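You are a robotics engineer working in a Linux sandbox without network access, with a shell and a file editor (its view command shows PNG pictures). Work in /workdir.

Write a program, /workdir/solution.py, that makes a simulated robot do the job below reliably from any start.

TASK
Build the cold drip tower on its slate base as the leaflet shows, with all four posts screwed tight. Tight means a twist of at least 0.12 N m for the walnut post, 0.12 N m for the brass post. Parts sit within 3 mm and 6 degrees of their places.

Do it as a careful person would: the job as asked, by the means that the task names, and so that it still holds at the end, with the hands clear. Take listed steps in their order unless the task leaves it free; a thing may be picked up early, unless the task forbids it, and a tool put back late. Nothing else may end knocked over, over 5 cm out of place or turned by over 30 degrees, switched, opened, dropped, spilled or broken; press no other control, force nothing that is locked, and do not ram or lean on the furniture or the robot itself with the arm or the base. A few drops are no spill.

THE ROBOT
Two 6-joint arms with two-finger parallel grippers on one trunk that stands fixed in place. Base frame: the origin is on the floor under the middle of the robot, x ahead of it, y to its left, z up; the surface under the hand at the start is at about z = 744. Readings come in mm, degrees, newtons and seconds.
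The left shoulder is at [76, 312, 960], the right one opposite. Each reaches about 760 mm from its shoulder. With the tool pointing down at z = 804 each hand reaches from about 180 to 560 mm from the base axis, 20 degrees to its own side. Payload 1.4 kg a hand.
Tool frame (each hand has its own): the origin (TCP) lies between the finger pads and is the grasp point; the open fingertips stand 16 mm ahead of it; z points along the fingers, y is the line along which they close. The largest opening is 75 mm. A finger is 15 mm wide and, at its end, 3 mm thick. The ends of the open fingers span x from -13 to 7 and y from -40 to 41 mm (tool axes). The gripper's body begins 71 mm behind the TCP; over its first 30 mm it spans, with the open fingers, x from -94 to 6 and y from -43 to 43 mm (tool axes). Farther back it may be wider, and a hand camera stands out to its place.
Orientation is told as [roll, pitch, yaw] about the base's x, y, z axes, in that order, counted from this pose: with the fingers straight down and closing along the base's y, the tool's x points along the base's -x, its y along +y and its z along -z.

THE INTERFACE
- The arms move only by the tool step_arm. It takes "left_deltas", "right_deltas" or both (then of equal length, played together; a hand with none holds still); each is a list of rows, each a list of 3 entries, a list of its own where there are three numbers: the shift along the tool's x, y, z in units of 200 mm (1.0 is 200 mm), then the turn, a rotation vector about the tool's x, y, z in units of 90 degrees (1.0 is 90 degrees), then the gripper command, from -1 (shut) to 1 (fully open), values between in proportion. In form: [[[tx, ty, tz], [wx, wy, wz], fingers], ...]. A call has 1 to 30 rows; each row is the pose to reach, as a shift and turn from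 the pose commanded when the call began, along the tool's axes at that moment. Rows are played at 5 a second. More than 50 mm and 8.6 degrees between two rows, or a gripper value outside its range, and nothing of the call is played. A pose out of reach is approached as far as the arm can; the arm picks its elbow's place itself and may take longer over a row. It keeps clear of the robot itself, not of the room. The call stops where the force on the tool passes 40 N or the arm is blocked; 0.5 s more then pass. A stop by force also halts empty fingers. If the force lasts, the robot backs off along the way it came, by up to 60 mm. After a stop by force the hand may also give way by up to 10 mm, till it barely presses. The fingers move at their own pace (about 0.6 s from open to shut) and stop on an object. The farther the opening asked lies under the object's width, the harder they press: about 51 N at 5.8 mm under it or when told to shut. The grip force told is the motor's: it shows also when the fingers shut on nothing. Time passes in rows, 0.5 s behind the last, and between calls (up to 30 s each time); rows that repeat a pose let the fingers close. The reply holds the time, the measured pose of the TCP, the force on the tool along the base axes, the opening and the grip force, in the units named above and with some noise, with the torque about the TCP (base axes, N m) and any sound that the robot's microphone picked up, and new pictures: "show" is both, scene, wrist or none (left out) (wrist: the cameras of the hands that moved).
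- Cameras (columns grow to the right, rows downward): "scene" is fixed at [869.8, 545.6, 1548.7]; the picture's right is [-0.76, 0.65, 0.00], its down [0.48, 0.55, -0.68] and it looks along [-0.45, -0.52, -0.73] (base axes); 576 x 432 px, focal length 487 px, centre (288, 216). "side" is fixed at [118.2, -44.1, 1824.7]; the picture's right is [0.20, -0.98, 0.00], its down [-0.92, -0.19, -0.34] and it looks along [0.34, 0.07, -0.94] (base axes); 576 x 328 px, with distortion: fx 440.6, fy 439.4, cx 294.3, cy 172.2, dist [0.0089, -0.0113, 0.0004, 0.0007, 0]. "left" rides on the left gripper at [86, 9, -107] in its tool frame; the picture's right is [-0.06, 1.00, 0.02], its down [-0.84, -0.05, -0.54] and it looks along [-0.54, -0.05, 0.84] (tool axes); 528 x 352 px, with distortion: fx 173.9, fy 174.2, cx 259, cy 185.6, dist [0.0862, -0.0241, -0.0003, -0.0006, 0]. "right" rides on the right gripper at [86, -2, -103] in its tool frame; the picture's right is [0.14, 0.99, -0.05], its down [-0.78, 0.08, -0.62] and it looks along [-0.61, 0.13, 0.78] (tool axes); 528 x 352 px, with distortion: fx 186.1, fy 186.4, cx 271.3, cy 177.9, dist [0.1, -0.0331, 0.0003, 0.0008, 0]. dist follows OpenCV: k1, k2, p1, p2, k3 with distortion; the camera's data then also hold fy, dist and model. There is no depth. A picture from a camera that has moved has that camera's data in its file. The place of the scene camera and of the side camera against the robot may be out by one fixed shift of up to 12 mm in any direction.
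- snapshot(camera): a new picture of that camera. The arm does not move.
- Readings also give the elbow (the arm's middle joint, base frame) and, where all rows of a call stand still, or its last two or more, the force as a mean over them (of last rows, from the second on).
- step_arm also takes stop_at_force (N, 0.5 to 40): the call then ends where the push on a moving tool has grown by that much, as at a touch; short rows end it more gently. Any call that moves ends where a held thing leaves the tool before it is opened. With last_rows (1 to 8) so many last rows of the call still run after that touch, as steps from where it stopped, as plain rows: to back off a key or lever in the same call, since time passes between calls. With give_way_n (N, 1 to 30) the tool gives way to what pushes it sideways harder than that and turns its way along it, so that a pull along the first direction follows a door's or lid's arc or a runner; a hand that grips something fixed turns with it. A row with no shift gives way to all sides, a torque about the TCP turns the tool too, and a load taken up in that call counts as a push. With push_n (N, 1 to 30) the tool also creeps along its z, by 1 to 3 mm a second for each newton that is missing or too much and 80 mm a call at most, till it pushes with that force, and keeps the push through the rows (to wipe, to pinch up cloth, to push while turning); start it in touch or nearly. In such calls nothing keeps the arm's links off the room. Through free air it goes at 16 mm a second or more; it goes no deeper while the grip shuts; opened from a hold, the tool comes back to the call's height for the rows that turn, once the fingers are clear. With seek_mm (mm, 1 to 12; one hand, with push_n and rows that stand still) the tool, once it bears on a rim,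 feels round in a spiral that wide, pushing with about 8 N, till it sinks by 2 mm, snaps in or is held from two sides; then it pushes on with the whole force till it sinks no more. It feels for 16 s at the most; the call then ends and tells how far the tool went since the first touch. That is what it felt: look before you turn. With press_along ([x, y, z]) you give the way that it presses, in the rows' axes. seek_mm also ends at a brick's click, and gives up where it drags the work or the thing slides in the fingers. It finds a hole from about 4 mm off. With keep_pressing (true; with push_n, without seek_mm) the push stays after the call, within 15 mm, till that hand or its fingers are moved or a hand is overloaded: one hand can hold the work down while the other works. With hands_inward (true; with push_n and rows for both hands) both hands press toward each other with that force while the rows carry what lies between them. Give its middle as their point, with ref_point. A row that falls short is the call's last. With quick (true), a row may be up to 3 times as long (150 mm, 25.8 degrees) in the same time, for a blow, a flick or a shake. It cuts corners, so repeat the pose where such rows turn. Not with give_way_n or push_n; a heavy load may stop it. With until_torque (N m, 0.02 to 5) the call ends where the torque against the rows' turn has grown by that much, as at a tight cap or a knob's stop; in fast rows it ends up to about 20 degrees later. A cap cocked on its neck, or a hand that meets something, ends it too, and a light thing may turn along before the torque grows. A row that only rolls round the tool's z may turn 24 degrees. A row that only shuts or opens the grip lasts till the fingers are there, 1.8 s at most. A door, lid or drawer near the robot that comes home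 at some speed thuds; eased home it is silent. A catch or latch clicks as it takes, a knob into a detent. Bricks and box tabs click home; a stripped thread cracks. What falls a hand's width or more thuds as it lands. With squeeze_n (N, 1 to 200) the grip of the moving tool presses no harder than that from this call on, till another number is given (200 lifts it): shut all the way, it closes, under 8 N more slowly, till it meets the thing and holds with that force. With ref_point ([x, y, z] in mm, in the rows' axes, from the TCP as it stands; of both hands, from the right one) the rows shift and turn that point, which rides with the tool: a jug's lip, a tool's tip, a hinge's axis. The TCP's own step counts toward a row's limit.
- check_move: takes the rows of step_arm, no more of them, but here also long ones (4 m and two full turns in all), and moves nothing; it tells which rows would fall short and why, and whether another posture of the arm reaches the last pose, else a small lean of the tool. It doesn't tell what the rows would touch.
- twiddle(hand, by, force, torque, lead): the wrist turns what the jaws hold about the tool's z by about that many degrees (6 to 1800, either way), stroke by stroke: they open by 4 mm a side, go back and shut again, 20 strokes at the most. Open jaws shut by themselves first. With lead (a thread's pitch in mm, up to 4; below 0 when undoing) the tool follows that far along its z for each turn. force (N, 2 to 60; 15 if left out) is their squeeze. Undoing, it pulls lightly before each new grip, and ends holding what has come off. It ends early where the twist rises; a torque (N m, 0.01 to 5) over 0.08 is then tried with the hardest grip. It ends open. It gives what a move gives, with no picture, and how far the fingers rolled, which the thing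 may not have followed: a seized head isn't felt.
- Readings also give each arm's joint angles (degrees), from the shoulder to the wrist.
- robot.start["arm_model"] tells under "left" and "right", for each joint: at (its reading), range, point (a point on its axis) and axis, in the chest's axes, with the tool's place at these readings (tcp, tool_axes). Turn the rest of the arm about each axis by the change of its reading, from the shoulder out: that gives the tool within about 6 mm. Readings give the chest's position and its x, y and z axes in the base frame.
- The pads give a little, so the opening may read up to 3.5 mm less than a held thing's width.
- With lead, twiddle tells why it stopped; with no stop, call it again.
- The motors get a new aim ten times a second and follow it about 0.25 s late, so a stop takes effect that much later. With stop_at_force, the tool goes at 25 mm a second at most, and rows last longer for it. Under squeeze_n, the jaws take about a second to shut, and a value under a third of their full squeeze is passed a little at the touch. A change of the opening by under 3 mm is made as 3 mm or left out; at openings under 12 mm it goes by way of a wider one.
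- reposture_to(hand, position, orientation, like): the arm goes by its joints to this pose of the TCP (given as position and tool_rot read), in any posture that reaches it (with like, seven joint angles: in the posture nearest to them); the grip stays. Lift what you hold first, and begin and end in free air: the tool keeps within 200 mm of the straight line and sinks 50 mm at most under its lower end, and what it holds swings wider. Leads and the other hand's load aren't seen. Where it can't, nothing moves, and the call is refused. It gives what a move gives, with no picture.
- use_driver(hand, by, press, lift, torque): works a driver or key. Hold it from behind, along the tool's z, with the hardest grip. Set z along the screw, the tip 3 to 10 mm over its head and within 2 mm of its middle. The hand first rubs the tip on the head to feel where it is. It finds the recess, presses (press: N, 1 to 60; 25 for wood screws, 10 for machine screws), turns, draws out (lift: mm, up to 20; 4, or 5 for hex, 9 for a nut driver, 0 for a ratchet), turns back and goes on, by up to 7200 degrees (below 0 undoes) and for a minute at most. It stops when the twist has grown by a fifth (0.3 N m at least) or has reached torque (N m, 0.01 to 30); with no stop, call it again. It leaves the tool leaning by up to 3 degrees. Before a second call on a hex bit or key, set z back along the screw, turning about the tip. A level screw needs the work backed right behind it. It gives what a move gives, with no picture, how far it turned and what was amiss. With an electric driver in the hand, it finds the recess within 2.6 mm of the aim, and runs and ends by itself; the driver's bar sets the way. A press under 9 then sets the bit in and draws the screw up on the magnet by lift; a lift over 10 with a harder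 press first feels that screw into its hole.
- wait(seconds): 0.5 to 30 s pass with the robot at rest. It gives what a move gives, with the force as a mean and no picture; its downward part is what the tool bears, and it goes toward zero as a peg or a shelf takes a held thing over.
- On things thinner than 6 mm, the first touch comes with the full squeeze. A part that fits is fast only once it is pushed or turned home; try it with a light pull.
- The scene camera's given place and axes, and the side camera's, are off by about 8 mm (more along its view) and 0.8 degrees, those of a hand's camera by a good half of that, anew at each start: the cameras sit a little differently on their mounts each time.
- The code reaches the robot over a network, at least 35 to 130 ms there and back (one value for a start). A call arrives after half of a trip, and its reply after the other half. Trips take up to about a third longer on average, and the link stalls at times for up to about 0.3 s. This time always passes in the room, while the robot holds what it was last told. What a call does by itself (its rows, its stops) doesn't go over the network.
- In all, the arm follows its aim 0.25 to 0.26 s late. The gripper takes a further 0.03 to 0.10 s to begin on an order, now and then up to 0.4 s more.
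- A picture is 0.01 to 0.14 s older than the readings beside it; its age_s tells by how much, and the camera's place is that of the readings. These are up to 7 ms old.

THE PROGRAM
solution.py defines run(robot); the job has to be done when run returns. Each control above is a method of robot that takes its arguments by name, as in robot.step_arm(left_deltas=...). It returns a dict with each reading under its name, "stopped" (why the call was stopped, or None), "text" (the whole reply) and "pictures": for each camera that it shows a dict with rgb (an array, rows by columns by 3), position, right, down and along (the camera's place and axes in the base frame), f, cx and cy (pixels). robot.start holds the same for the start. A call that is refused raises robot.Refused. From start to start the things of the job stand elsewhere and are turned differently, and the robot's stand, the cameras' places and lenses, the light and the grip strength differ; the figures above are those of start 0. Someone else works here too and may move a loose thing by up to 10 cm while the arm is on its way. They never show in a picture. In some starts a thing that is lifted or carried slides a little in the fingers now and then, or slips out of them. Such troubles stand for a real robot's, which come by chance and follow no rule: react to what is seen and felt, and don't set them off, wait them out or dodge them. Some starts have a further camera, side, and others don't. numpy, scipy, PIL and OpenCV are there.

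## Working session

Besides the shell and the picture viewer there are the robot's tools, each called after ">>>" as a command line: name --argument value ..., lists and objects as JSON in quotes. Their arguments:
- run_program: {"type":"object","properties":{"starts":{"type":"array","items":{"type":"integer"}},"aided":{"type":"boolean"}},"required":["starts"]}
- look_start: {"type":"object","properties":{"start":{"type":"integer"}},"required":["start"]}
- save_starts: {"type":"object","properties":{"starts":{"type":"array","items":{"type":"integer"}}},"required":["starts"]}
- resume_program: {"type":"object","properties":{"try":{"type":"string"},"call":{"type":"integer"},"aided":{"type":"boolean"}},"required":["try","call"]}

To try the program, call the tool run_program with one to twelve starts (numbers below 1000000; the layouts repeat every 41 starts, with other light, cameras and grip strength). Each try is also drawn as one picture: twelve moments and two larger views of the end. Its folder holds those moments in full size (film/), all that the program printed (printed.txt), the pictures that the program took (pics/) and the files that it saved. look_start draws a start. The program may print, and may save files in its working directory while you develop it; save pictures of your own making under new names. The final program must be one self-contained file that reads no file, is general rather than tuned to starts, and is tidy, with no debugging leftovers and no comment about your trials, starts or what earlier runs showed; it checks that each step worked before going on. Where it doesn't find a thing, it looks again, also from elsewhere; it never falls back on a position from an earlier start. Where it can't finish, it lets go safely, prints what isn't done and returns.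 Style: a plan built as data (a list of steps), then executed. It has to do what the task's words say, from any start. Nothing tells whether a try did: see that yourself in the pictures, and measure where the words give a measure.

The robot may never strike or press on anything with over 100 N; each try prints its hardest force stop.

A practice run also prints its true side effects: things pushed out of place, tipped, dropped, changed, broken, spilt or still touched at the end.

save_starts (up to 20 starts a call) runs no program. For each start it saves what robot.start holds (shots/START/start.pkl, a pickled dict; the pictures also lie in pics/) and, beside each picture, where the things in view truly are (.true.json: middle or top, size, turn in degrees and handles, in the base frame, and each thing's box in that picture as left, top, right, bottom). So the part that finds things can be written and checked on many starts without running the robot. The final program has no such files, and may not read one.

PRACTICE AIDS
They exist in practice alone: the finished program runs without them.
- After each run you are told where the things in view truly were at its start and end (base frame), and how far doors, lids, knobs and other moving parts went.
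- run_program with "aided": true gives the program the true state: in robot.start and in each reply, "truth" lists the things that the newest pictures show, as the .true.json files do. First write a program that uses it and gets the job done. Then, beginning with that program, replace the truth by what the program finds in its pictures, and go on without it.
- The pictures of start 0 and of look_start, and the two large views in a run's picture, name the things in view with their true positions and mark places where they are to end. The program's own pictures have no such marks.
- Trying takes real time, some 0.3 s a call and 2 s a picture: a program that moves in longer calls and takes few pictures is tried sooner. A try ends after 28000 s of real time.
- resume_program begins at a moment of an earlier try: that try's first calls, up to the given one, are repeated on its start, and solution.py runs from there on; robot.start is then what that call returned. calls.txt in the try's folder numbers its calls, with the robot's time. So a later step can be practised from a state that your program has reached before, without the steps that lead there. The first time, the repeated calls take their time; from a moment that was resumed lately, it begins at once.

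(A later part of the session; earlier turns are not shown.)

```bash
cd /workdir; cat src/i_building.py
```

```text
# ---------------------------------------------------------------- building

ATTEMPTS = 14
FEELING = [1.0, 1.8, 1.4, 2.4, 1.8, 3.0]
HOVER = 8.0
MOST_LOAD = 36.0
CLEAR_SHARE = 0.56
MOST_TURNS = 7
LIGHT_SQUEEZE, FIRM_SQUEEZE = 17, 42
TIGHT_TWIST, AMPLE_TWIST = 0.13, 0.16


class Builder:
    """Carries out the steps of the plan."""

    def __init__(self, robot):
        self.world = World(robot.start)
        self.arms = Arms(robot, self.world)
        self.planner = Planner(self.world, self.arms)
        self.watcher = Watcher(self.world, self.arms, self.planner)
        self.built = {}
        self.grasp = None

    def begin(self):
        self.watcher.survey([step.shape for step in PLAN])
        self.built["base"] = base = self.world.base
        if base.pose[0, 0] < 0:
            base.pose = base.pose @ turn(EZ, 180)

    def carry_out(self, step):
        """Do one step; each failure is followed by a fresh and somewhat different attempt."""
        failures, mended = [], 0
        for _ in range(ATTEMPTS):
            self.planner.whim = min(len(failures), 4)
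            self.watcher.least_share = LEAST_SHARE - 0.03 * min(len(failures), 5)
            try:
                if len(failures) > mended:
                    mended = len(failures)
                    self.recover(failures)
                if step.name not in self.built:
                    self.bring(step)
                if step.name in self.built:
                    if step.screwed:
                        self.screw(step)
                    return
            except Failed as failure:
                failures.append(failure)
        raise failures[-1] if failures else Failed(f"no hand can bring the {step.name} to its place")

    def seat_of(self, step):
        """The step's seat; where no fit guides the part, it lies halfway from its support's middle to the tower's."""
        scale, supports = self.world.scale, [self.built[name] for name in step.on]
        place = np.array([step.x, 0, step.z]) * scale
        if not step.entry:
            place[:2] += inverse(supports[0].pose)[:2, 3] / 2
        return Seat(supports, shift(place), step.entry * scale, step.clear * scale, step.drop, step.snug, leeway=1.4)

    def loose(self):
        return [t for t in self.world.things if t.shape in GRIPS and t not in self.built.values()]

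    def misfit(self, thing, seat):
        """How far a thing is beside and above a seat, and by what angle it is askew."""
        pose = inverse(self.world.goal(seat)) @ self.world.pose_of(thing, self.arms.postures)
        offset = rotated(self.world.goal(seat), pose[:3, 3])
        turned = 0 if thing.shape.round else abs((heading(pose[:, 0]) + 90) % 180 - 90)
        return norm(offset[:2]), offset[2], max(lean(pose), turned)

    def is_seated(self, thing, seat, proud=0.0):
        beside, above, askew = self.misfit(thing, seat)
        return beside < (3.2 if seat.entry else 2) and -6 < above < max(2.5, 0.12 * seat.entry) + proud and askew < 4.5

    def bring(self, step):
        """Carry the step's part to its seat, or to a resting place on the way."""
        seat = self.seat_of(step)
        spares = [self.seat_of(later) for later in PLAN[PLAN.index(step) + 1:][:1] if later.shape is step.shape]
        grasp = self.grasp or self.choose(step.shape, seat, spares)
        thing, proud = grasp.thing, step.drop if step.screwed else 0
        if self.grasp:
            self.put()
        elif thing.seat and thing.seat.snug and not self.is_seated(thing, seat):
            grasp.seat = seat
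            self.take(grasp)
            self.press_home([grasp.hand])
        elif not self.is_seated(thing, seat, proud):
            self.lift(self.take(grasp))
            self.put()
        final = grasp.seat.supports == seat.supports and norm((grasp.seat.pose - seat.pose)[:3, 3]) < 5
        if final and not self.is_seated(thing, seat, proud):
            self.watcher.examine(thing)
        if self.is_seated(thing, seat, proud):
            self.built[step.name] = thing
            self.attach(thing, seat, 0, (0.7, 0.7, 0.4 + proud / 2, 0.2, 0.2, 0.4))
            thing.pose = raised(thing.pose, proud)
        elif final:
            raise Failed(f"the {step.name} does not sit in its place")

    def choose(self, shape, seat, spares):
        """A grasp of a loose part of this shape that has just been seen from nearby."""
        for _ in range(4):
            things = [t for t in self.loose() if t.shape is shape]
            if not things:
                self.watcher.seek([shape])
                if all(t.shape is not shape for t in self.loose()):
                    self.world.phantoms = []
                    break
                continue
            grasp = max((self.planner.grasp(t, seat, spares) for t in things),
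                        key=lambda grasp: grasp.merit + 100 * bool(grasp.thing.seat))
            eye = (self.world.pose_of(grasp.thing) @ grasp.way[0] @ self.world.mounts[grasp.hand])[:3, 3]
            if self.watcher.inspect(grasp.thing, grasp.hand, [eye], self.loose()):
                return self.planner.grasp(grasp.thing, seat, spares)
        raise Failed(f"the {shape.name} was not found")

    def take(self, grasp):
        """Close the fingers on a thing; returns the tool's way out with it."""
        world, arms, thing, hand, grip = self.world, self.arms, grasp.thing, grasp.hand, grasp.grip
        if not np.isfinite(grasp.merit):
            raise Failed(f"no hand can take the {thing.shape.name} to its place")

        def stance(back=0.0):
            return backed(world.pose_of(thing) @ grasp.way[0], back)

        self.watcher.park(OTHER[hand])
        arms.grip(hand, grip.opening(world.scale, PICK_SPARE))
        self.watcher.go(hand, stance(BACK))
        self.watcher.expect([hand], [thing])
        arms.glide(hand, stance(BACK - 12), stance(16))
        arms.settle(hand, stance(16), learning=0.3)
        self.watcher.expect([hand], [thing])
        arms.glide(hand, stance(10), stance(), step=4)
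        for rise, allowed in ((0, 1.5), (0, 2.2), (0, 3.5), (2, 3.5), (2, 4.5)):
            arms.settle(hand, raised(stance(), rise))
            if norm((raised(stance(), rise) - arms.tool(hand))[:3, 3]) < allowed:
                break
        else:
            raise Failed(f"the fingers did not get round the {thing.shape.name}")
        width = arms.grip(hand, 0, squeeze_n=grip.squeeze)
        if abs(width - grip.width * world.scale) > 4:
            raise Failed(f"the fingers did not close on the {thing.shape.name}")
        miss = twist_between(np.eye(4), inverse(arms.tool(hand)) @ stance()) * (1, 0, 1, 0, 1, 0)
        way, held = world.pose_of(thing) @ grasp.way, twisted(np.eye(4), miss) @ inverse(grasp.way[0])
        spread = (1.5, 1.2, 1.5, 4, 2, 3) if grip.aside else (1.5, 0.6, 1.5, 1, 2.5, 1)
        world.reset(thing, held, spread, shift(EZ * grip.bite - held[:3, 3]), holder=hand)
        self.grasp = grasp
        return way

    def lift(self, way):
        self.arms.glide(self.grasp.hand, *way[1:], step=5)
        self.check_grip()
        self.watcher.expect([self.grasp.hand], [self.grasp.thing])

    def is_gripping(self):
        return self.arms.postures[self.grasp.hand].opening > self.grasp.grip.width * self.world.scale - 5

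    def check_grip(self):
        if not self.is_gripping():
            raise Failed(f"the {self.grasp.thing.shape.name} slipped out of the fingers")

    def tool_for(self, near, height):
        """The tool's pose that brings the held thing to this height over its seat, turned as little as may be from `near`."""
        thing, goal = self.grasp.thing, raised(self.world.goal(self.grasp.seat), height)
        pose = aligned(near @ thing.pose, goal[:3, 2])
        if not thing.shape.round:
            pose = goal @ turn(EZ, 180 * (pose[:3, 0] @ goal[:3, 0] < 0))
        return shift(goal[:3, 3] - pose[:3, 3]) @ pose @ inverse(thing.pose)

    def look(self, hands, doubt=0.0):
        """Fit the held thing, which may have slid, and its seat; returns the least of their shares."""
        thing = self.grasp.thing
        self.check_grip()
        self.world.loosen(thing.slot, doubt * np.array((1.5, 0.2, 1.5, 0.5, 2, 0.5)), shift(-thing.pose[:3, 3]))
        return self.watcher.expect(hands, [thing] + self.grasp.seat.supports)

    def watch_way(self, hand, seat, way, eyes=()):
        """Bring the other hand to watch this one's way into a seat; returns whether that was possible."""
        return self.watcher.watch(OTHER[hand], raised(self.world.goal(seat), seat.entry + 8)[:3, 3],
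                                  [(way[-2] @ self.world.mounts[hand])[:3, 3], *eyes], 25,
                                  other_way=[*way, raised(way[0], 15), backed(way[-1], BACK)])

    def arrive(self, hand, seat, way):
        """Bring the hand to the start of its way in, and the other hand to watch; returns those that can see."""
        world, watcher, other = self.world, self.watcher, OTHER[hand]
        start = inverse(world.goal(seat)) @ way[0]
        if self.watch_way(hand, seat, way):
            watcher.expect([other], seat.supports)
            corners = watcher.route(hand, world.goal(seat) @ start)
            if corners:
                self.arms.travel(hand, corners)
                return [hand, other]
        watcher.park(other)
        watcher.go(hand, world.goal(seat) @ start)
        return [hand, other] if self.watch_way(hand, seat, way) else [hand]

    def put(self):
        """Lower the held thing into its seat under the eyes of both cameras, or set it down if it is held amiss."""
        arms, hand, seat = self.arms, self.grasp.hand, self.grasp.seat
        way = self.planner.way_in(self.grasp.thing, seat)
        if way is None:
            return self.set_down()
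        hands = self.arrive(hand, seat, way)
        self.look(hands, doubt=1)
        if seat.clear:
            way = way @ inverse(way[-1]) @ self.tool_for(way[-1], seat.drop)
            arms.settle(hand, way[0], learning=0.3)
            self.look(hands)
            arms.glide(hand, *way[1:-2])
        self.press_home(self.enter(way, hands))

    def enter(self, way, hands):
        """Line the held thing up over its seat and feel it in; returns the hands that watch it then."""
        arms, thing, hand, seat = self.arms, self.grasp.thing, self.grasp.hand, self.grasp.seat
        touch = seat.entry or seat.drop

        def tool(height=0.0):
            return self.tool_for(way[-1], touch + height)

        arms.settle(hand, tool(HOVER + 5), learning=0.3)
        unclear = self.look(hands) < CLEAR_SHARE
        for count, radius in enumerate(FEELING):
            arms.settle(hand, tool(HOVER), learning=0.25)
            if (count in (2, 4) or unclear and not count) and self.watch_way(hand, seat, way, [arms.views[OTHER[hand]].eye]):
                hands = [hand, OTHER[hand]]
                self.look(hands, doubt=1)
            self.look(hands)
            if self.misfit(thing, seat)[0] > min(2, seat.leeway + seat.entry):
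                arms.settle(hand, tool(HOVER), learning=0.25)
                self.look(hands)
            if seat.entry > seat.drop:
                arms.feel(hand, tool(), HOVER, min(6, seat.entry + 1.5), radius)
            else:
                arms.lower(hand, tool(-seat.entry), seat.entry + HOVER, max(1.5, 0.7 * seat.leeway - seat.drop))
            load = 0
            for _ in range(3 * seat.snug):
                load = arms.lower(hand, tool(), -6, 10, max(load, 0))
            self.look(hands, doubt=0.4)
            if self.has_entered(thing, seat):
                return hands
        raise Failed(f"the {thing.shape.name} did not go into its place")

    def has_entered(self, thing, seat):
        beside, above, askew = self.misfit(thing, seat)
        above += thing.shape.round * thing.shape.radius * max(0, askew - 3) * RAD
        return (beside < seat.leeway and above < max(2.5, seat.drop + 0.85 * seat.leeway)
                or seat.entry > 0 and beside < 4 and above < max(seat.entry - 3, seat.entry / 2))

    def press_home(self, hands):
        """Bring a thing that has entered its seat all the way down, and let go."""
        arms, thing, hand, seat = self.arms, self.grasp.thing, self.grasp.hand, self.grasp.seat
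        near, load = arms.tool(hand), MOST_LOAD / 3
        for extra in (2, 3, 3, 4, 6, 9) if seat.entry else ():
            above = self.misfit(thing, seat)[1]
            tool = self.tool_for(near, above)
            if seat.snug:
                load = arms.lower(hand, tool, 0, np.clip(above + extra, 1, 20), np.clip(load, 0, MOST_LOAD))
            elif above < 2 or (above < seat.drop + 1.5 and seat.drop > 3.5):
                break
            else:
                arms.lower(hand, tool, 0, min(20, above - seat.drop * (seat.drop > 8)), extra)
            self.look(hands)
        self.let_go(thing, seat)
        arms.glide(hand, backed(arms.tool(hand), BACK), step=6)
        self.watcher.expect(hands, [thing])

    def attach(self, thing, seat, height, spread):
        """Note that a thing stands at this height over a seat."""
        parent = seat.supports[0] if len(seat.supports) == 1 else seat.supports[0].parent
        pose = raised(self.world.goal(seat), height)
        self.world.reset(thing, inverse(self.world.pose_of(parent)) @ pose, spread, parent=parent)

    def let_go(self, thing, seat):
        hand, above = thing.holder, self.misfit(thing, seat)[1]
        self.arms.grip(hand, self.planner.widest_opening(thing))
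        self.arms.droops[hand], self.grasp = DROOP, None
        self.attach(thing, seat, min(max(above, 0), 6) / 2, np.array((1.2, 1.2, 2, 1.5, 1.5, 1)) / (1 + seat.snug))
        thing.seat = seat

    def screw(self, step):
        """Run a post down in light strokes, each begun with a firm twist, until that twist meets resistance."""
        world, arms, post = self.world, self.arms, self.built[step.name]
        opening = GRIPS[post.shape][0].opening(world.scale, 22)
        hand, holds = self.planner.sweep(post, opening)

        def stroke():
            return shift(world.pose_of(post)[:3, 3]) @ holds

        def look():
            world.loosen(post.slot, (0, 0, 0.8, 0, 0, 0))
            world.loosen(world.base.slot, 2 * LOOSE_DRIFT)
            self.watcher.expect([hand], [post, post.parent])

        def twist():
            arms.follow(hand, stroke()[[1, 2, 2]])
            return arms.reply[hand + "_torque"][2]

        self.watcher.park(OTHER[hand])
        self.watcher.go(hand, backed(stroke()[0], BACK))
        arms.grip(hand, opening)
        look()
        idle = []
        for _ in range(3):
            arms.glide(hand, stroke()[0])
            idle.append(twist())
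        arms.glide(hand, stroke()[0])
        resisted, turned = [], 0
        while sum(felt > AMPLE_TWIST for felt in resisted) < 2 and len(resisted) < 7 and turned < MOST_TURNS * 360:
            look()
            arms.grip(hand, 0, squeeze_n=FIRM_SQUEEZE + 3 * min(sum(felt < AMPLE_TWIST for felt in resisted), 3))
            felt = twist() - np.mean(idle)
            resisted = resisted + [felt] if felt > AMPLE_TWIST / 2 else []
            if not resisted:
                arms.grip(hand, 0, squeeze_n=LIGHT_SQUEEZE)
                arms.follow(hand, stroke()[3:])
            arms.grip(hand, opening)
            back = stroke()[:2 if resisted else -1][::-1]
            arms.follow(hand, back)
            turned += STROKE_STEP * len(back)
        arms.glide(hand, backed(stroke()[0], BACK))
        look()
        self.watcher.examine(post)
        if len(resisted) < 2 or max(resisted) < TIGHT_TWIST or not self.is_seated(post, self.seat_of(step)):
            raise Failed(f"the {step.name} did not come tight")
        self.attach(post, self.seat_of(step), 0, (0.4, 0.4, 0.5, 0.2, 0.2, 0.4))

    def recover(self, failures):
        """Bring the hands into free air after a failure, and look for what has been lost."""
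        world, arms, watcher, failure = self.world, self.arms, self.watcher, failures[-1]
        lost = None
        if self.grasp:
            thing, hand, seat = self.grasp.thing, self.grasp.hand, self.grasp.seat
            arms.grip(hand, 0)
            if not self.is_gripping():
                if self.misfit(thing, seat)[0] < 10:
                    self.attach(thing, seat, 0, (3, 3, 3, 4, 4, 2))
                    thing.seat = seat
                else:
                    lost = thing.shape, watcher.middle(thing)
                    world.things.remove(thing)
                arms.droops[hand], self.grasp = DROOP, None
        for hand in SIDE:
            self.withdraw(hand)
        if lost:
            watcher.seek([lost[0]], lost[1])
        elif isinstance(failure, Missed) and failure.thing in self.built.values():
            if self.grasp:
                watcher.park(self.grasp.hand)
            watcher.seek([BASE], world.base.pose[:3, 3])
        elif isinstance(failure, Missed) and failure.thing in self.loose() and not (self.grasp or failure.thing.seat):
            watcher.forget(failure.thing)
            watcher.seek([failure.thing.shape], watcher.middle(failure.thing))
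        elif self.grasp and len(failures) % 2 == 0:
            self.set_down()

    def withdraw(self, hand):
        arms, planner = self.arms, self.planner
        empty = hand in self.watcher.free_hands()
        if empty and arms.openings[hand] == 0:
            arms.grip(hand, min(FULL_OPENING, arms.postures[hand].opening + RELEASE_SPARE))
        if planner.clearance(hand, arms.joints(hand), planner.tool_balls(hand)) < 8:
            poses = backed(arms.tool(hand), np.linspace(BACK, 8, 7)) if empty else raised(arms.tool(hand), np.linspace(LIFT, 5, 5))
            poses = poses[planner.room(hand, backward(self.world.stands[hand], poses)) > 1]
            if len(poses):
                arms.glide(hand, poses[0], step=6)

    def set_down(self):
        """Put the held thing on any free place."""
        thing = self.grasp.thing
        for drop, lying in product((0, 6), (False, True) if thing.shape.slender else (False,)):
            for seat in self.planner.resting_places(thing, lying, drop):
                if self.planner.way_in(thing, seat) is not None:
                    self.grasp.seat = seat
                    return self.put()
        raise Failed(f"no place was found to set the {thing.shape.name} down")

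    def finish(self):
        """Leave the hands empty and clear of the work."""
        for _ in range(3):
            try:
                for hand in SIDE:
                    self.withdraw(hand)
                if self.grasp and self.is_gripping():
                    self.set_down()
                for hand in SIDE:
                    self.watcher.park(hand)
                return
            except Failed as failure:
                print(f"While clearing the hands: {failure}.")


def run(robot):
    builder, steps = Builder(robot), list(PLAN)
    try:
        builder.begin()
        while steps:
            builder.carry_out(steps[0])
            steps.pop(0)
    except Failed as failure:
        print(f"Stopped, because {failure}. Not done: {', '.join(step.name for step in steps)}.")
    if builder.built:
        builder.finish()
```

```bash
cd /workdir; cat dev/t59.py dev/t60.py dev/t48.py dev/t47.py; ls tmp | head -80; ls runs | tail -30
```

```text
from t48 import *
A=[]
for f in sorted(glob.glob('/workdir/tmp/sv_02[13]*.pkl')):
    w,V,T=load(f); c=[c for n,c in T if n=='drip spreader'][0]; pts=c+turn(EZ,np.arange(0,360,60))[:,:3,0]*14; X=[]
    for v in V:
        p,s=v.sees(pts)
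        if Finder.nearness(v,c)>.4: X+=list(tint(v.lookup(v.smooth,p[s]))-w.greys[v.hand])
    X=np.array(X); A.append(X)
    bad=[f'{nm(t)}{t.pose[:2,3].round()}' for t in w.things if t.shape in GRIPS and t.shape not in (WALNUT_POST,BRASS_POST) and min([norm(placed(t.pose,EZ*t.shape.height/2)-c) for n,c in T if n==TN.get(t.shape.name,t.shape.name)],default=0)>14]
    print(f[25:-4],np.percentile(X[:,0],(10,30,50,70,90)),np.median(X[:,1:],0),len(w.things),*bad)
A=np.concatenate(A); print(np.histogram(A[:,0],np.arange(-1,1.3,.2))[0])
from t48 import *
ims=[]
for k in sys.argv[1:]:
    w,V,T=load(glob.glob(f'/workdir/tmp/sv_*start{k}.pkl')[0]); F=Finder(w,V)
    im=np.uint8(255*np.dstack([F.raster('brass',w.table+12),F.raster('board',w.table+10),F.raster('table',w.table)]).astype(float)); im[w.top<0]//=3
    im=cv2.resize(im,None,fx=2,fy=2); px=lambda p:tuple(np.rint((p[:2]-AREA_LOW)[::-1]/2).astype(int).tolist())
    for p in w.clutter.data: cv2.circle(im,px(p),0,(255,255,255))
    for t in w.things:
        if t.shape.round: cv2.circle(im,px(placed(t.pose,EZ*t.shape.height/2)),int(t.shape.radius/2),(255,255,255))
    for n,c in T: cv2.circle(im,px(c),1,(255,0,255),-1)
    cv2.putText(im,k,(3,14),0,.5,(255,255,0)); ims.append(im)
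grid(ims,2,'/workdir/tmp/a.png')
"""scores of the true place against the best wrong one"""
from est import *
def load(f):
    w,V,T=undump(f)
    for v in V: v.smooth=cv2.GaussianBlur(v.rgb.astype(np.float32),(0,0),.6)
    b=w.base; B=[x for x in T if x['name']=='slate tower base'][0]; tb=shift((*B['centre'][:2],B['foot_top_z'][0]))@turn(EZ,B['yaw'])
    if tb[:3,0]@b.pose[:3,0]<0: tb=tb@turn(EZ,180)
    return w,V,[(x['name'],placed(b.pose@inverse(tb),x['centre'])) for x in T]
if __name__=='__main__':
  for f in sorted(glob.glob('/workdir/tmp/sv_*.pkl')):
    w,V,T=load(f); F=Finder(w,V); print(f[16:-4],end=' ')
    for sh in [SHAPES[a] for a in sys.argv[1:]]:
        C=[c for n,c in T if n==TN.get(sh.name,sh.name)]; r=F.search(sh,np.eye(4),[w.table,w.table+10*w.scale],[t for t in w.things if t.shape not in(BOARD,sh)])
        ok=[min(norm(placed(p,EZ*sh.height/2)-c) for c in C)<14 for s,p in r]
        for want in (True,False):
            x=[(s,p) for (s,p),o in zip(r,ok) if o==want][:1]
            print(*[f'{s:.2f}(c{F.colour_scores(sh,p[None])[0]:.2f} l{lean(p):.0f} {p[:2,3].round() if not want else ""})' for s,p in x] or ['-'],end=' ')
        print('|',end=' ')
    print()
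"""cache surveys"""
from est import *
from multiprocessing import Pool
def job(d):
    R=Rep(d,fresh=True); list(R.play([n for name,n,a in R.ev if name=='survey'][0]+.5))
    for v in R.V: v.smooth=None
    dump((R.w,R.V,R.start.get('truth')),f'/workdir/tmp/sv_{d}.pkl')
Pool(2).map(job,[f.split('/')[-2] for p in sys.argv[1:] for f in sorted(glob.glob(f'/workdir/runs/{p}*/events.pkl'))],1)
a.png
b.png
cam016_start52.pkl
cam016_start69.pkl
cam016_start81.pkl
e52.txt
e69.txt
e81.txt
f010_start41.pkl
f010_start43.pkl
f010_start47.pkl
f010_start49.pkl
f010_start52.pkl
f010_start56.pkl
f010_start58.pkl
f010_start69.pkl
f010_start72.pkl
f010_start74.pkl
f010_start76.pkl
f010_start81.pkl
fin164_1879.pkl
fin164_1884.pkl
fin164_1889.pkl
fin164_1900.pkl
fin164_1905.pkl
fin164_1909.pkl
fin164_1913.pkl
fin164_1917.pkl
fin164_1921.pkl
fin164_1927.pkl
fin164_1934.pkl
fin164_1941.pkl
fin164_1946.pkl
g124_0.pkl
g127_0.pkl
g128_0.pkl
g128_1813.pkl
g129_0.pkl
g131_0.pkl
g131_1537.pkl
g131_1676.pkl
g131_2253.pkl
g134_0.pkl
g134_2035.pkl
g134_643.pkl
g139_0.pkl
g139_1510.pkl
g147_0.pkl
g147_2849.pkl
g147_2936.pkl
g154_0.pkl
g154_1864.pkl
g205_0.pkl
g205_2252.pkl
g205_2350.pkl
g205_2442.pkl
g205_2546.pkl
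g205_836.pkl
glass_016_start52.pkl
glass_016_start81.pkl
hand.py
k127_1550.pkl
k127_1557.pkl
k127_1561.pkl
k127_1567.pkl
k127_1573.pkl
k127_1587.pkl
k147_1648.pkl
k147_1668.pkl
k147_1698.pkl
k147_1704.pkl
k147_1709.pkl
layout.py
leaf.py
one.pkl
round_020_start103.pkl
round_020_start108.pkl
round_020_start69.pkl
round_020_start85.pkl
sba_005_start1.pkl
020_start43
020_start52
020_start69
020_start81
020_start85
020_start87
020_start94
020_start98
021_start100
021_start113
021_start115
021_start116
021_start117
021_start125
021_start164
021_start90
021_start97
021_start99
022_start115
023_start124
023_start127
023_start128
023_start129
023_start131
023_start134
023_start139
023_start147
023_start154
023_start205
off
```

```bash
cd /workdir; cat src/c_vision.py
```

```text
# ---------------------------------------------------------------- pictures

ROBOT_SOLIDS = np.array([block((-160, -430, 790), (160, 430, 860)), block((-100, -110, 0), (100, 110, 790)),
                         block((-60, -60, 0), (60, 60, 1800))]
                        + [prism(0, *profile) @ inverse(stand) for stand in STANDS.values()
                           for profile in (((56, -100), (66, 30)), ((66, 30), (36, 130)))])
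ROBOT_SHADE = ROBOT_SOLIDS[:3] - (0, 0, 0, 8)


@dataclass
class Posture:
    """An arm's readings, and what turns them into true joint angles."""
    joints: np.ndarray
    opening: float
    terms: np.ndarray
    slack: np.ndarray


def error_terms(joints, command):
    """What each joint's error is made of: an offset, sag and play under its load, backlash and a gain."""
    load = gravity_torques(joints)
    terms = [np.ones(6), load, np.tanh(load / 0.05), np.tanh((command - joints) / 0.4), joints / 100]
    return np.hstack([np.diag(term) for term in terms])


def posture_of(hand, reply, command):
    joints = read_joints(hand, reply)
    return Posture(joints, reply[hand + "_gripper_width"], error_terms(joints, command), np.zeros(6))


TERM_SPREAD = np.array([[0.6, 0.9, 1.0, 3.0, 2.0, 2.5], [0.01, 0.07, 0.13, 0.45, 0.6, 0.5],
                        [0.01, 0.1, 0.1, 0.2, 0.2, 0.1], [0.2, 0.05, 0.05, 0.1, 0.15, 0.2], [0.4] * 6]).ravel()
USUAL_ERRORS = np.r_[np.zeros(24), 0.2, 0.3, 0.3, 0.3, 0, 0]
MOUNT_SPREAD = np.array([2.7, 2.7, 5.3, 0.3, 0.3, 0.3])
STAND_SPREAD = np.array([12.0, 3.5, 4.5, 0.25, 0.4, 0.1])
STAND_PITCH = -0.75
QUIRK_SPREAD = np.array([0.16, 0.22, 0.22, 0.3, 0.3, 0.3])
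SLACK_SPREAD = np.array([0.05, 0.04, 0.04, 0.07, 0.07, 0.08])


class View:
    """A picture from a hand camera, with the postures of both arms at that time."""

    def __init__(self, hand, picture, postures):
        self.hand, self.postures, self.posture = hand, postures, postures[hand]
        self.rgb = np.asarray(picture["rgb"], np.uint8)
        self.smooth = cv2.GaussianBlur(self.rgb.astype(np.float32), (0, 0), 0.6)
        self.size = np.array(self.rgb.shape[1::-1])
        self.focus = np.array([picture["f"], picture.get("fy", picture["f"])])
        self.centre = np.array([picture["cx"], picture["cy"]]) - 0.5
        self.lens = np.array(picture.get("dist", np.zeros(5)), float)
        r2 = np.linspace(0, 3, 100) ** 2
        rising = 1 + 3 * self.lens[0] * r2 + 5 * self.lens[1] * r2 ** 2 > 0.5
        self.field = r2[np.cumprod(rising) > 0][-1]
        self.pose = np.eye(4)
        self.free = np.ones(self.rgb.shape[:2], np.uint8)

    @property
    def eye(self):
        return self.pose[:3, 3]

    def project(self, points):
        """Pixels of the points, and whether they fall inside the picture."""
        local = (points - self.eye) @ self.pose[:3, :3]
        depth = np.maximum(local[..., 2], 1e-3)
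        x, y = local[..., 0] / depth, local[..., 1] / depth
        r2 = x * x + y * y
        ahead = r2 < self.field
        r2 = np.minimum(r2, self.field)
        k1, k2, p1, p2 = self.lens[:4]
        gain = 1 + r2 * (k1 + k2 * r2) + 2 * (p1 * y + p2 * x) * ahead
        pixels = np.stack([x * gain + p2 * r2, y * gain + p1 * r2], axis=-1) * self.focus + self.centre
        return pixels, ahead & np.all((pixels > 2) & (pixels < self.size - 3), axis=-1)

    def rays(self, pixels):
        """Directions of the pixels in the camera's frame."""
        flat = ((pixels - self.centre) / self.focus).reshape(-1, 1, 2)
        flat = cv2.undistortPointsIter(flat, np.eye(3), self.lens, None, None, (3, 30, 1e-7))
        return unit(np.c_[flat[:, 0], np.ones(len(flat))])

    def lookup(self, image, pixels):
        index = np.clip(np.rint(pixels), 0, self.size - 1).astype(int)
        return image[index[..., 1], index[..., 0]]

    def sees(self, points):
        pixels, inside = self.project(points)
        return pixels, inside & (self.lookup(self.free, pixels) > 0)

    def colours(self, pixels):
        spots = pixels.reshape(len(pixels), -1, 2).astype(np.float32)
        found = cv2.remap(self.smooth, spots, None, cv2.INTER_CUBIC, borderMode=cv2.BORDER_REPLICATE)
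        return found.reshape(pixels.shape[:-1] + (3,))

    def mask_gripper(self, tool, margin):
        self.free[:] = 1
        for corners in gripper_hulls(self.posture.opening):
            pixels = np.clip(self.project(placed(tool, corners))[0], -3000, 3000)
            cv2.fillConvexPoly(self.free, cv2.convexHull(np.rint(pixels).astype(np.int32)), 0)
        self.free = cv2.erode(self.free, np.ones((2 * margin + 1,) * 2, np.uint8))

    def trace(self, samples):
        """Edge samples in the picture: pixels, outward normals, length per mm, and trust."""
        points = samples[..., 0, :]
        pixels = self.project(points)[0]
        along, first, second = ((self.project(points + 0.1 * samples[..., k, :])[0] - pixels) * 10
                                for k in (1, 2, 3))
        normals = unit(along)[..., ::-1] * (1, -1)
        first, second = np.sum(first * normals, axis=-1), np.sum(second * normals, axis=-1)
        normals *= np.where(first + second > 0, -1, 1)[..., None]
        border = first * second > 0
        narrow = np.minimum(np.abs(first), np.abs(second))
        broad = np.maximum(np.abs(first), np.abs(second))
        trust = np.where(border, np.clip(broad / 4, 0.2, 1), 0.6 * np.clip(narrow - 3, 0, 1))
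        return pixels, normals, norm(along), trust, border


def agreement(offsets, strengths, moved, width):
    """How well each of the edges found agrees with an outline that is moved by so many pixels."""
    return strengths * np.exp(-0.5 * ((offsets - moved[..., None]) / width) ** 2)


class Sighting:
    """The edges that a view shows near the expected outline of one thing."""

    PEAKS = 4
    NOISE = 0.55

    def __init__(self, view, samples, spacing, origin, links, covariance, least_reach):
        pixels, normals, stretch, trust, border = view.trace(samples)
        keep = trust > 0.1
        self.pixels, self.normals, self.points = pixels[keep], normals[keep], samples[keep, 0]
        self.border = border[keep]
        self.trust = (trust * np.minimum(stretch * spacing / 2.5, 1))[keep]
        gradient = np.stack([np.sum((view.project(self.points + 0.1 * axis)[0] - self.pixels) * self.normals, axis=1)
                             for axis in np.eye(3)], axis=1) * 10
        arms = self.points - origin
        self.slopes = np.c_[gradient, np.cross(arms, gradient) * RAD, np.sum(arms * gradient, axis=1) / 100,
                            self.normals, self.border]
        self.view, self.links = view, links
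        own = self.slopes[:, :7]
        doubt = np.sqrt(np.sum(own @ (links @ covariance @ links.T) * own, axis=1))
        self.doubt = max(np.percentile(doubt, 80) if keep.any() else 0, least_reach)
        self.moved = np.zeros(len(own))
        self.looseness = 0.2 + 0.3 * min(self.doubt, 3)
        self.support = 0.0

    def search(self):
        """Find the strongest edges across the outline."""
        reach = min(np.ceil(2.5 * self.doubt + 2), 14)
        steps = np.arange(-reach - 1, reach + 1.1, 0.5)
        sideways = self.normals[:, ::-1] * (1, -1)
        grid = (self.pixels[:, None, None] + self.normals[:, None, None] * steps[:, None, None]
                + sideways[:, None, None] * np.array([-1.2, 0, 1.2])[:, None])
        strip = self.view.colours(grid)
        line = strip.mean(axis=2)
        rise = norm(line[:, 2:] - line[:, :-2])
        slant = norm(strip[:, 1:-1, 2] - strip[:, 1:-1, 0]) / 2.4
        before, here, after = rise[:, :-2], rise[:, 1:-1], rise[:, 2:]
        strength = here ** 2 / (here ** 2 + 16) / (1 + (2.2 * slant[:, 1:-1] / (here + 1)) ** 4)
        strength *= here / (cv2.dilate(rise, np.ones((1, 13), np.uint8))[:, 1:-1] + 1e-6)
        strength *= (here > before) & (here >= after)
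        place = steps[2:-2] + 0.25 * (after - before) / np.maximum(2 * here - before - after, 1e-6)
        best = np.argsort(-strength, axis=1)[:, :self.PEAKS]
        self.strengths = np.take_along_axis(strength, best, axis=1)
        self.offsets = np.clip(np.take_along_axis(place, best, axis=1), -20, 20)

    def _matches(self, moved, width):
        return agreement(self.offsets, self.strengths, moved, width)

    def equations(self, width):
        """Normal equations for the state, with this picture's own small shift and blur taken out."""
        matches = self._matches(self.moved, width)
        total = matches.sum(axis=1) + 1e-9
        aims = np.sum(matches * self.offsets, axis=1) / total
        weighted = self.slopes.T * (self.trust * total / (total + 0.15) / self.NOISE ** 2)
        matrix, vector = weighted @ self.slopes, weighted @ aims
        own = matrix[7:, 7:] + np.diag(np.array([self.looseness, self.looseness, 0.15]) ** -2)
        self.own = np.linalg.solve(own, np.c_[matrix[7:, :7], vector[7:]])
        reduced = np.c_[matrix[:7, :7], vector[:7]] - matrix[:7, 7:] @ self.own
        return reduced[:, :7], reduced[:, 7]

    def follow(self, step):
        """Move the outline by a step of the state; in its support, edges of a rare direction count for more."""
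        change = self.links @ step
        own = self.own[:, 7] - self.own[:, :7] @ change
        self.moved = self.slopes @ np.r_[change, own]
        self.looseness = np.sqrt(0.12 ** 2 + 0.35 * own[:2] @ own[:2])
        matches = self._matches(self.slopes[:, :7] @ change, 0.9).max(axis=1)
        weights = self.trust * np.where(self.border, 1, 0.4)
        weights /= np.sum(self.normals @ (self.normals.T * weights @ self.normals) * self.normals, axis=1) / weights.sum() + 0.2
        self.support = np.minimum(1.5 * matches, 1) @ weights / weights.sum()


# ------------------------------------------------------------- world model

HELD_DRIFT = np.array([0.4, 0.25, 0.4, 0.2, 0.4, 0.2])
LOOSE_DRIFT = np.array([0.5, 0.5, 0.02, 0.005, 0.005, 0.3])


@dataclass(eq=False)
class Thing:
    """A part; its pose is in the frame of the hand that holds it, or of the thing it is built on.

    It has a seat while it is not yet known to sit there; once built in, it keeps within its play about its home.
    """
    shape: Shape
    pose: np.ndarray
    slot: slice
    holder: str = None
    parent: "Thing" = None
    seat: "Seat" = None
    home: np.ndarray = None
    play: np.ndarray = None


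@dataclass
class Seat:
    """Where a part is to stand: a pose on each of its supports.

    The part enters its fit at the height `entry` over that place, is free of
    everything at `clear`, and may be let go at `drop` when it is within `leeway` of the middle.
    Into a snug seat it has to be pushed, and it cannot be drawn out of that again.
    """
    supports: list
    pose: np.ndarray
    entry: float = 0.0
    clear: float = 0.0
    drop: float = 0.0
    snug: bool = False
    leeway: float = 6.0


class World:
    """One joint estimate of the arms' errors, the cameras' mounts, the parts' scale and poses.

    What the error terms leave unexplained is an arm's quirk, which holds only near the posture of its last picture.
    """

    SCALE = 0

    def __init__(self, start):
        self.scale = 1.0
        self.base = self.top = self.bare = self.clutter = self.pegs = None
        self.things, self.phantoms = [], []
        self.greys = {}
        self.covariance = np.array([[2.5 ** 2]])
        self.errors, self.stands, self.mounts = {}, {}, {}
        self.quirks, self.anchors = dict.fromkeys(SIDE, np.zeros(6)), dict.fromkeys(SIDE, JOINT_LOW)
        self.error_slots, self.quirk_slots, self.stand_slots, self.mount_slots = {}, {}, {}, {}
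        for hand in SIDE:
            picture = start["pictures"][hand]
            camera = shift(picture["position"])
            axes = np.transpose([picture["right"], picture["down"], picture["along"]])
            camera[:3, :3] = Rotation.from_matrix(axes).as_matrix()
            self.mounts[hand] = inverse(read_pose(hand, start)) @ camera
            self.errors[hand] = USUAL_ERRORS
            self.stands[hand] = STANDS[hand] @ turn(EY, STAND_PITCH)
            self.error_slots[hand] = self._new_slot(TERM_SPREAD)
            self.quirk_slots[hand] = self._new_slot(QUIRK_SPREAD)
            self.stand_slots[hand] = self._new_slot(STAND_SPREAD)
            self.mount_slots[hand] = self._new_slot(MOUNT_SPREAD, attitude_of(self.mounts[hand]))

    @property
    def table(self):
        return self.base.pose[2, 3]

    def _new_slot(self, spread, axes=np.eye(4)):
        slot = slice(len(self.covariance), len(self.covariance) + len(spread))
        self.covariance = np.pad(self.covariance, (0, len(spread)))
        self.loosen(slot, spread, axes)
        return slot

    def loosen(self, slot, spread, axes=np.eye(4)):
        """Add doubt to a slot; for a pose, along and about the axes of a frame set off from its origin."""
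        turning = np.eye(len(spread))
        if len(spread) == 6:
            turning = twist_transfer(axes[:3, 3], np.zeros(3)) @ np.kron(np.eye(2), axes[:3, :3])
        self.covariance[slot, slot] += turning @ np.diag(np.square(spread)) @ turning.T

    def add(self, shape, pose, spread):
        self.things.append(Thing(shape, pose, self._new_slot(spread)))
        return self.things[-1]

    def reset(self, thing, pose, spread, axes=np.eye(4), holder=None, parent=None):
        thing.pose, thing.holder, thing.parent, thing.seat = pose, holder, parent, None
        thing.home, thing.play = pose, np.array(spread)
        self.covariance[thing.slot] = 0
        self.covariance[:, thing.slot] = 0
        self.loosen(thing.slot, spread, axes)

    def familiarity(self, hand, joints):
        return np.exp(-(norm(joints - self.anchors[hand]) / 35) ** 2)

    def _fade(self, slot, kept, spread):
        self.covariance[slot] *= kept
        self.covariance[:, slot] *= kept
        self.loosen(slot, np.sqrt(1 - kept ** 2) * spread)

    def drift(self, things, postures):
        """Allow for what may have changed since the last pictures."""
        for hand, posture in postures.items():
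            kept = 0.995 * self.familiarity(hand, posture.joints)
            self.quirks[hand], self.anchors[hand] = kept * self.quirks[hand], posture.joints
            self._fade(self.quirk_slots[hand], kept, QUIRK_SPREAD)
            self.loosen(self.error_slots[hand], 0.01 * TERM_SPREAD)
        for thing in things:
            if thing.parent and not thing.seat:
                offset = np.clip(twist_between(thing.home, thing.pose), -thing.play * (2, 2, 0, 2, 2, 2), 2 * thing.play)
                thing.pose = twisted(thing.home, 0.96 * offset)
                self._fade(thing.slot, 0.96, thing.play)
            else:
                self.loosen(thing.slot, HELD_DRIFT if thing.holder else LOOSE_DRIFT)

    def offsets(self, hand, joints, terms):
        """How much the true joint angles exceed these readings."""
        return terms @ self.errors[hand] + self.familiarity(hand, joints) * self.quirks[hand]
< truncated lines 317-330 >
...stures[thing.holder])
        return self.pose_of(thing.parent, postures) if thing.parent else np.eye(4)

    def pose_of(self, thing, postures=None):
        return self.carrier(thing, postures) @ thing.pose

    def goal(self, seat):
        """The pose of a seat; between two supports it lies along their line."""
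        poses = [self.pose_of(support) @ seat.pose for support in seat.supports]
        if len(poses) == 1:
            return aligned(poses[0], rotated(aligned(self.pose_of(seat.supports[0]), EZ), seat.pose[:3, 2]))
        return shift(np.mean(poses, axis=0)[:3, 3]) @ turn(EZ, heading((poses[0] - poses[1])[:3, 3]))

    def solids(self, shape, pose):
        return shape.solids * (1, 1, 1, self.scale) @ inverse(pose)

    def aim(self, view, margin=2):
        """Set the view's camera pose and gripper mask from the present estimate."""
        tool = self.tool(view.hand, view.posture)
        view.pose = tool @ self.mounts[view.hand]
        view.mask_gripper(tool, margin)

    def outline(self, shape, poses, eye, stride):
        """Edge samples of a shape at each pose, in the base frame."""
        eyes = np.einsum("nij,ni->nj", poses[:, :3, :3], eye - poses[:, :3, 3]) / self.scale
        samples, seen = shape.outline(eyes, stride)
        samples = rotated(poses[:, None], samples) * self.scale
        samples[:, :, 0] += poses[:, None, :3, 3]
        return samples, seen

    def behind_other_arm(self, view, points):
        hand = OTHER[view.hand]
        posture = view.postures[hand]
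        balls = arm_balls(self.frames(hand, posture), hand_balls(posture.opening, self.mounts[hand]))
        centres, spots = balls[:, :3] - view.eye, points - view.eye
        along = unit(spots) @ centres.T
        crossed = norm(centres) ** 2 - along ** 2 < (balls[:, 3] + 3) ** 2
        return np.any(crossed & (along > 0) & (along < norm(spots)[..., None] + 3), axis=-1)


class Adjustment:
    """Least-squares update of the world model from a set of views."""

    DRAWS = np.r_[np.zeros((1, 6)), np.random.default_rng(0).normal(size=(600, 6))]

    def __init__(self, world, views):
        self.world, self.views = world, views
        postures = {id(p): (hand, p) for view in views for hand, p in view.postures.items()
                    if hand == view.hand or any(t.holder == hand for t in world.things)}.values()
        self.postures = [posture for _, posture in postures]
        self.known = len(world.covariance)
        self.covariance = np.pad(world.covariance, (0, 6 * len(postures)))
        self.covariance[self.known:, self.known:] = np.diag(np.ravel(
            [SLACK_SPREAD ** 2 + (1 - world.familiarity(hand, p.joints) ** 2) * QUIRK_SPREAD ** 2 for hand, p in postures]))
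        self.prior = self.information = np.linalg.inv(self.covariance)
        self.gone = np.concatenate([np.zeros(self.known)] + [p.slack for p in self.postures])
        self.before = [(world, name, copy(getattr(world, name)))
                       for name in ("scale", "errors", "quirks", "stands", "mounts", "covariance")]
        self.before += [(t, "pose", t.pose) for t in world.things] + [(p, "slack", p.slack) for p in self.postures]

    def undo(self):
        for owner, name, value in self.before:
            setattr(owner, name, copy(value))

    def _slack_slot(self, posture):
        first = self.known + 6 * [id(p) for p in self.postures].index(id(posture))
        return slice(first, first + 6)

    def tool_links(self, hand, posture):
        """How the tool twists about the base's origin as the state changes."""
        frames = self.world.frames(hand, posture)
        slope = twist_transfer(frames[6, :3, 3], np.zeros(3)) @ jacobian(frames)
        links = self.rider_links(np.eye(4), self.world.stands[hand], self.world.stand_slots[hand])
        links[:, self.world.error_slots[hand]] = slope @ posture.terms
        links[:, self.world.quirk_slots[hand]] = slope * self.world.familiarity(hand, posture.joints)
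        links[:, self._slack_slot(posture)] = slope
        return links

    def rider_links(self, tool, pose, slot):
        """The same for something whose pose is kept in the tool's frame."""
        links = np.zeros((6, len(self.gone)))
        links[:, slot] = twist_transfer((tool @ pose)[:3, 3], np.zeros(3)) @ np.kron(np.eye(2), tool[:3, :3])
        return links

    def thing_links(self, thing, postures):
        links = self.rider_links(self.world.carrier(thing, postures), thing.pose, thing.slot)
        if thing.holder:
            return links + self.tool_links(thing.holder, postures[thing.holder])
        return links + self.thing_links(thing.parent, postures) if thing.parent else links

    def mount_links(self, view):
        world = self.world
        return self.rider_links(world.tool(view.hand, view.posture), world.mounts[view.hand],
                                world.mount_slots[view.hand])

    def solve(self, terms):
        """The step of the state that best meets the (links, matrix, vector) terms."""
        matrix, vector = self.prior.copy(), -self.prior @ self.gone
        for links, own_matrix, own_vector in terms:
            used = np.flatnonzero(links.any(axis=0))
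            links = links[:, used]
            matrix[np.ix_(used, used)] += links.T @ own_matrix @ links
            vector[used] += links.T @ own_vector
        self.information = matrix
        return np.linalg.solve(matrix, vector)

    def apply(self, step):
        world = self.world
        self.gone += step
        world.scale *= 1 + step[world.SCALE] / 100
        for hand in SIDE:
            world.errors[hand] = world.errors[hand] + step[world.error_slots[hand]]
            world.quirks[hand] = world.quirks[hand] + step[world.quirk_slots[hand]]
            world.stands[hand] = twisted(world.stands[hand], step[world.stand_slots[hand]])
            world.mounts[hand] = twisted(world.mounts[hand], step[world.mount_slots[hand]])
        for thing in world.things:
            thing.pose = twisted(thing.pose, step[thing.slot])
        for posture in self.postures:
            posture.slack = posture.slack + step[self._slack_slot(posture)]
        self.covariance = np.linalg.inv(self.information)
        known = self.covariance[:self.known, :self.known]
        world.covariance = (known + known.T) / 2
        for view in self.views:
            world.aim(view)

    def _sighting(self, view, samples, spacing, origin, links, scaled, least_reach):
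        links = np.r_[twist_transfer(np.zeros(3), origin) @ links, np.zeros((1, len(self.gone)))]
        links[6, self.world.SCALE] = scaled
        sighting = Sighting(view, samples, spacing, origin, links, self.covariance, least_reach)
        if sighting.trust.sum() < 3:
            return None
        sighting.search()
        return sighting

    def _finger_sightings(self, view, least_reach):
        tool = self.world.tool(view.hand, view.posture)
        samples = rotated(tool, finger_edges(view.posture.opening))
        samples[:, 0] += tool[:3, 3]
        samples = samples[view.project(samples[:, 0])[1]]
        yield None, self._sighting(view, samples, EDGE_STEP, tool[:3, 3], -self.mount_links(view), 0, least_reach)

    def _thing_sightings(self, view, things, least_reach):
        world = self.world
        camera_links = self.tool_links(view.hand, view.posture) + self.mount_links(view)
        poses = {thing: world.pose_of(thing, view.postures) for thing in world.things}
        middles = {t: placed(poses[t], EZ * t.shape.height / 2) - view.eye for t in world.things}
        sizes = {t: np.arcsin(min(1, 1.1 * np.hypot(t.shape.radius, t.shape.height / 2) / norm(middles[t])))
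                 for t in world.things}
        for thing in things:
            pose, distance = poses[thing], norm(middles[thing])
            if distance > 3.4 * view.focus[0] + 100 or middles[thing] @ view.pose[:3, 2] < -thing.shape.radius / 2:
                continue
            stride = max(1, int(2.0 * distance / view.focus[0] / EDGE_STEP))
            samples, seen = world.outline(thing.shape, pose[None], view.eye, stride)
            samples = samples[seen & view.sees(samples[:, :, 0])[1]]
            if len(samples) < 4:
                continue
            blockers = [world.solids(t.shape, poses[t]) for t in world.things
                        if t is not thing and not t.shape.clear
                        and unit(middles[t]) @ unit(middles[thing]) > np.cos(sizes[t] + sizes[thing])]
            samples = samples[~hidden(np.concatenate(blockers + [ROBOT_SHADE]), samples[:, 0], view.eye, 0.8)
                              & ~world.behind_other_arm(view, samples[:, 0])]
            links = self.thing_links(thing, view.postures) - camera_links
            yield thing, self._sighting(view, samples, EDGE_STEP * stride, pose[:3, 3], links, 1, least_reach)

    def _guess(self, sightings):
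        """Move outlines together to the best of many states that are drawn from the present doubt."""
        if all(sighting.doubt < 0.7 for sighting in sightings):
            return
        slopes, trust, offsets, strengths = map(np.concatenate, zip(
            *[(s.slopes[:, :7] @ s.links, s.trust, s.offsets, s.strengths) for s in sightings]))
        used = np.flatnonzero(slopes.any(axis=0))
        motions = slopes[:, used] @ np.linalg.cholesky(self.covariance[np.ix_(used, used)] + 1e-7 * np.eye(len(used)))
        powers, modes = np.linalg.eigh(motions.T * trust @ motions / trust.sum())
        motions, sizes = motions @ modes[:, -6:], np.sqrt(np.maximum(powers[-6:], 1e-6))
        chosen = np.searchsorted(np.cumsum(trust), np.linspace(0.005, 0.995, 100) * trust.sum())
        best = np.zeros((1, 6))
        for pixels, count, width in ((6, 600, 1.2), (1.0, 40, 0.9), (0.4, 30, 0.7)):
            spread = np.minimum(1.4 * sizes ** 2 / (sizes ** 2 + 0.2), pixels / sizes)
            draws = (best[:, None] + spread * self.DRAWS[:count]).reshape(-1, 6)
            fit = agreement(offsets[chosen], strengths[chosen], draws @ motions[chosen].T, width).max(axis=-1).mean(axis=-1)
            best = draws[np.argsort(0.006 * norm(draws) ** 2 - fit)[:8]]
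        for sighting, moved in zip(sightings, np.split(motions @ best[0], np.cumsum([len(s.trust) for s in sightings]))):
            sighting.moved = moved

    def fit_edges(self, things, steady=(), fingers=False, rounds=2):
        """Fit the outlines of the things, the steady ones as one scene; returns the sightings of each."""
        found = []
        for view in self.views:
            self.world.aim(view)
        for count in range(rounds):
            least_reach = 0.3 if count else 0.6
            found = [pair for view in self.views for pair in self._thing_sightings(view, things, least_reach)]
            if fingers:
                found += [pair for view in self.views for pair in self._finger_sightings(view, least_reach)]
            found = [(thing, sighting) for thing, sighting in found if sighting]
            for group in ([[s for thing, s in found if thing in steady and s.view is view] for view in self.views]
                          + [[s] for thing, s in found if thing not in steady]):
                self._guess(group)
            for width in (1.0, 0.7, 0.6) if count else (1.4, 1.2, 1.0, 0.8, 0.7):
                step = self.solve((s.links, *s.equations(width)) for _, s in found)
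                for _, sighting in found:
                    sighting.follow(step)
            self.apply(step)
        return {thing: [s for t, s in found if t is thing] for thing in things + [None]}

    def fit_features(self, matches):
        """Make matched picture features agree with the cameras' poses."""
        for width in (0.08, 0.05, 0.03, 0.015, 0.008, 0.005, 0.003, 0.003):
            links = {view: twist_transfer(np.zeros(3), view.eye)
                     @ (self.tool_links(view.hand, view.posture) + self.mount_links(view)) for view in self.views}
            terms = []
            for first, second, a, b in matches:
                a, b, line = rotated(first.pose, a), rotated(second.pose, b), first.eye - second.eye
                normal = np.cross(a, b)
                turn_a, turn_b = np.cross(a, np.cross(b, line)), np.cross(b, np.cross(line, a))
                size = np.hypot(norm(turn_a), norm(turn_b))
                miss = normal @ line / size
                normal -= np.outer(normal @ unit(line), unit(line))
                slopes = np.c_[normal, turn_a * RAD, -normal, turn_b * RAD] / size[:, None]
                weighted = slopes.T / (1 + (miss / width) ** 2) ** 2 / max(width, 0.012) ** 2
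                terms.append((np.r_[links[first], links[second]], weighted @ slopes, -weighted @ miss))
            self.apply(self.solve(terms))


def match_features(world, views):
    """Pairs of views with the rays of the features that both show."""
    detector = cv2.SIFT_create(900, contrastThreshold=0.012, enable_precise_upscale=True)
    features = {}
    for view in views:
        world.aim(view, margin=8)
        keys, codes = detector.detectAndCompute(cv2.cvtColor(view.rgb, cv2.COLOR_RGB2GRAY), view.free)
        if len(keys) > 10:
            rays = view.rays(np.array([key.pt for key in keys]))
            spots = placed(view.pose, rays * 2000)
            keep = view.project(spots)[1] & ~world.behind_other_arm(view, spots)
            if keep.sum() > 10:
                features[view] = rays[keep], np.sqrt(codes / codes.sum(axis=1, keepdims=True))[keep]
    matches = []
    for first, second in combinations(features, 2):
        likeness = features[first][1] @ features[second][1].T
        partner = likeness.argmax(axis=1)
        gaps = 1 + np.partition(-likeness, 1, axis=1)[:, :2]
        good = (gaps[:, 0] < 0.6 * gaps[:, 1]) & (likeness.argmax(axis=0)[partner] == np.arange(len(partner)))
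        if good.sum() >= 10 and norm(first.eye - second.eye) > 30:
            matches.append((first, second, features[first][0][good], features[second][0][partner[good]]))
    return matches


def fit_mount(world, views):
    """Locate a camera on its hand by the fingers, which stand still while the background blurs."""
    view = copy(views[0])
    view.smooth = np.mean([other.smooth for other in views], axis=0)
    view.pose = world.mounts[view.hand]
    samples = finger_edges(view.posture.opening)
    across = 1.5 * view.trace(samples)[1]
    span = np.arange(-10, 11)
    shifts = rotated(view.pose, list(product(span, span, 2 * span)))
    pixels, inside = view.project(samples[:, 0] - shifts[:, None])
    rise = np.log((view.colours(pixels + across).sum(axis=-1) + 60) / (view.colours(pixels - across).sum(axis=-1) + 60))
    adjustment = Adjustment(world, [view])
    step = np.zeros(len(adjustment.gone))
    step[world.mount_slots[view.hand]][:3] = shifts[np.argmax(np.sum(rise * inside, axis=1))]
    adjustment.apply(step)
    return adjustment.fit_edges([], fingers=True, rounds=4)[None][0].support
```

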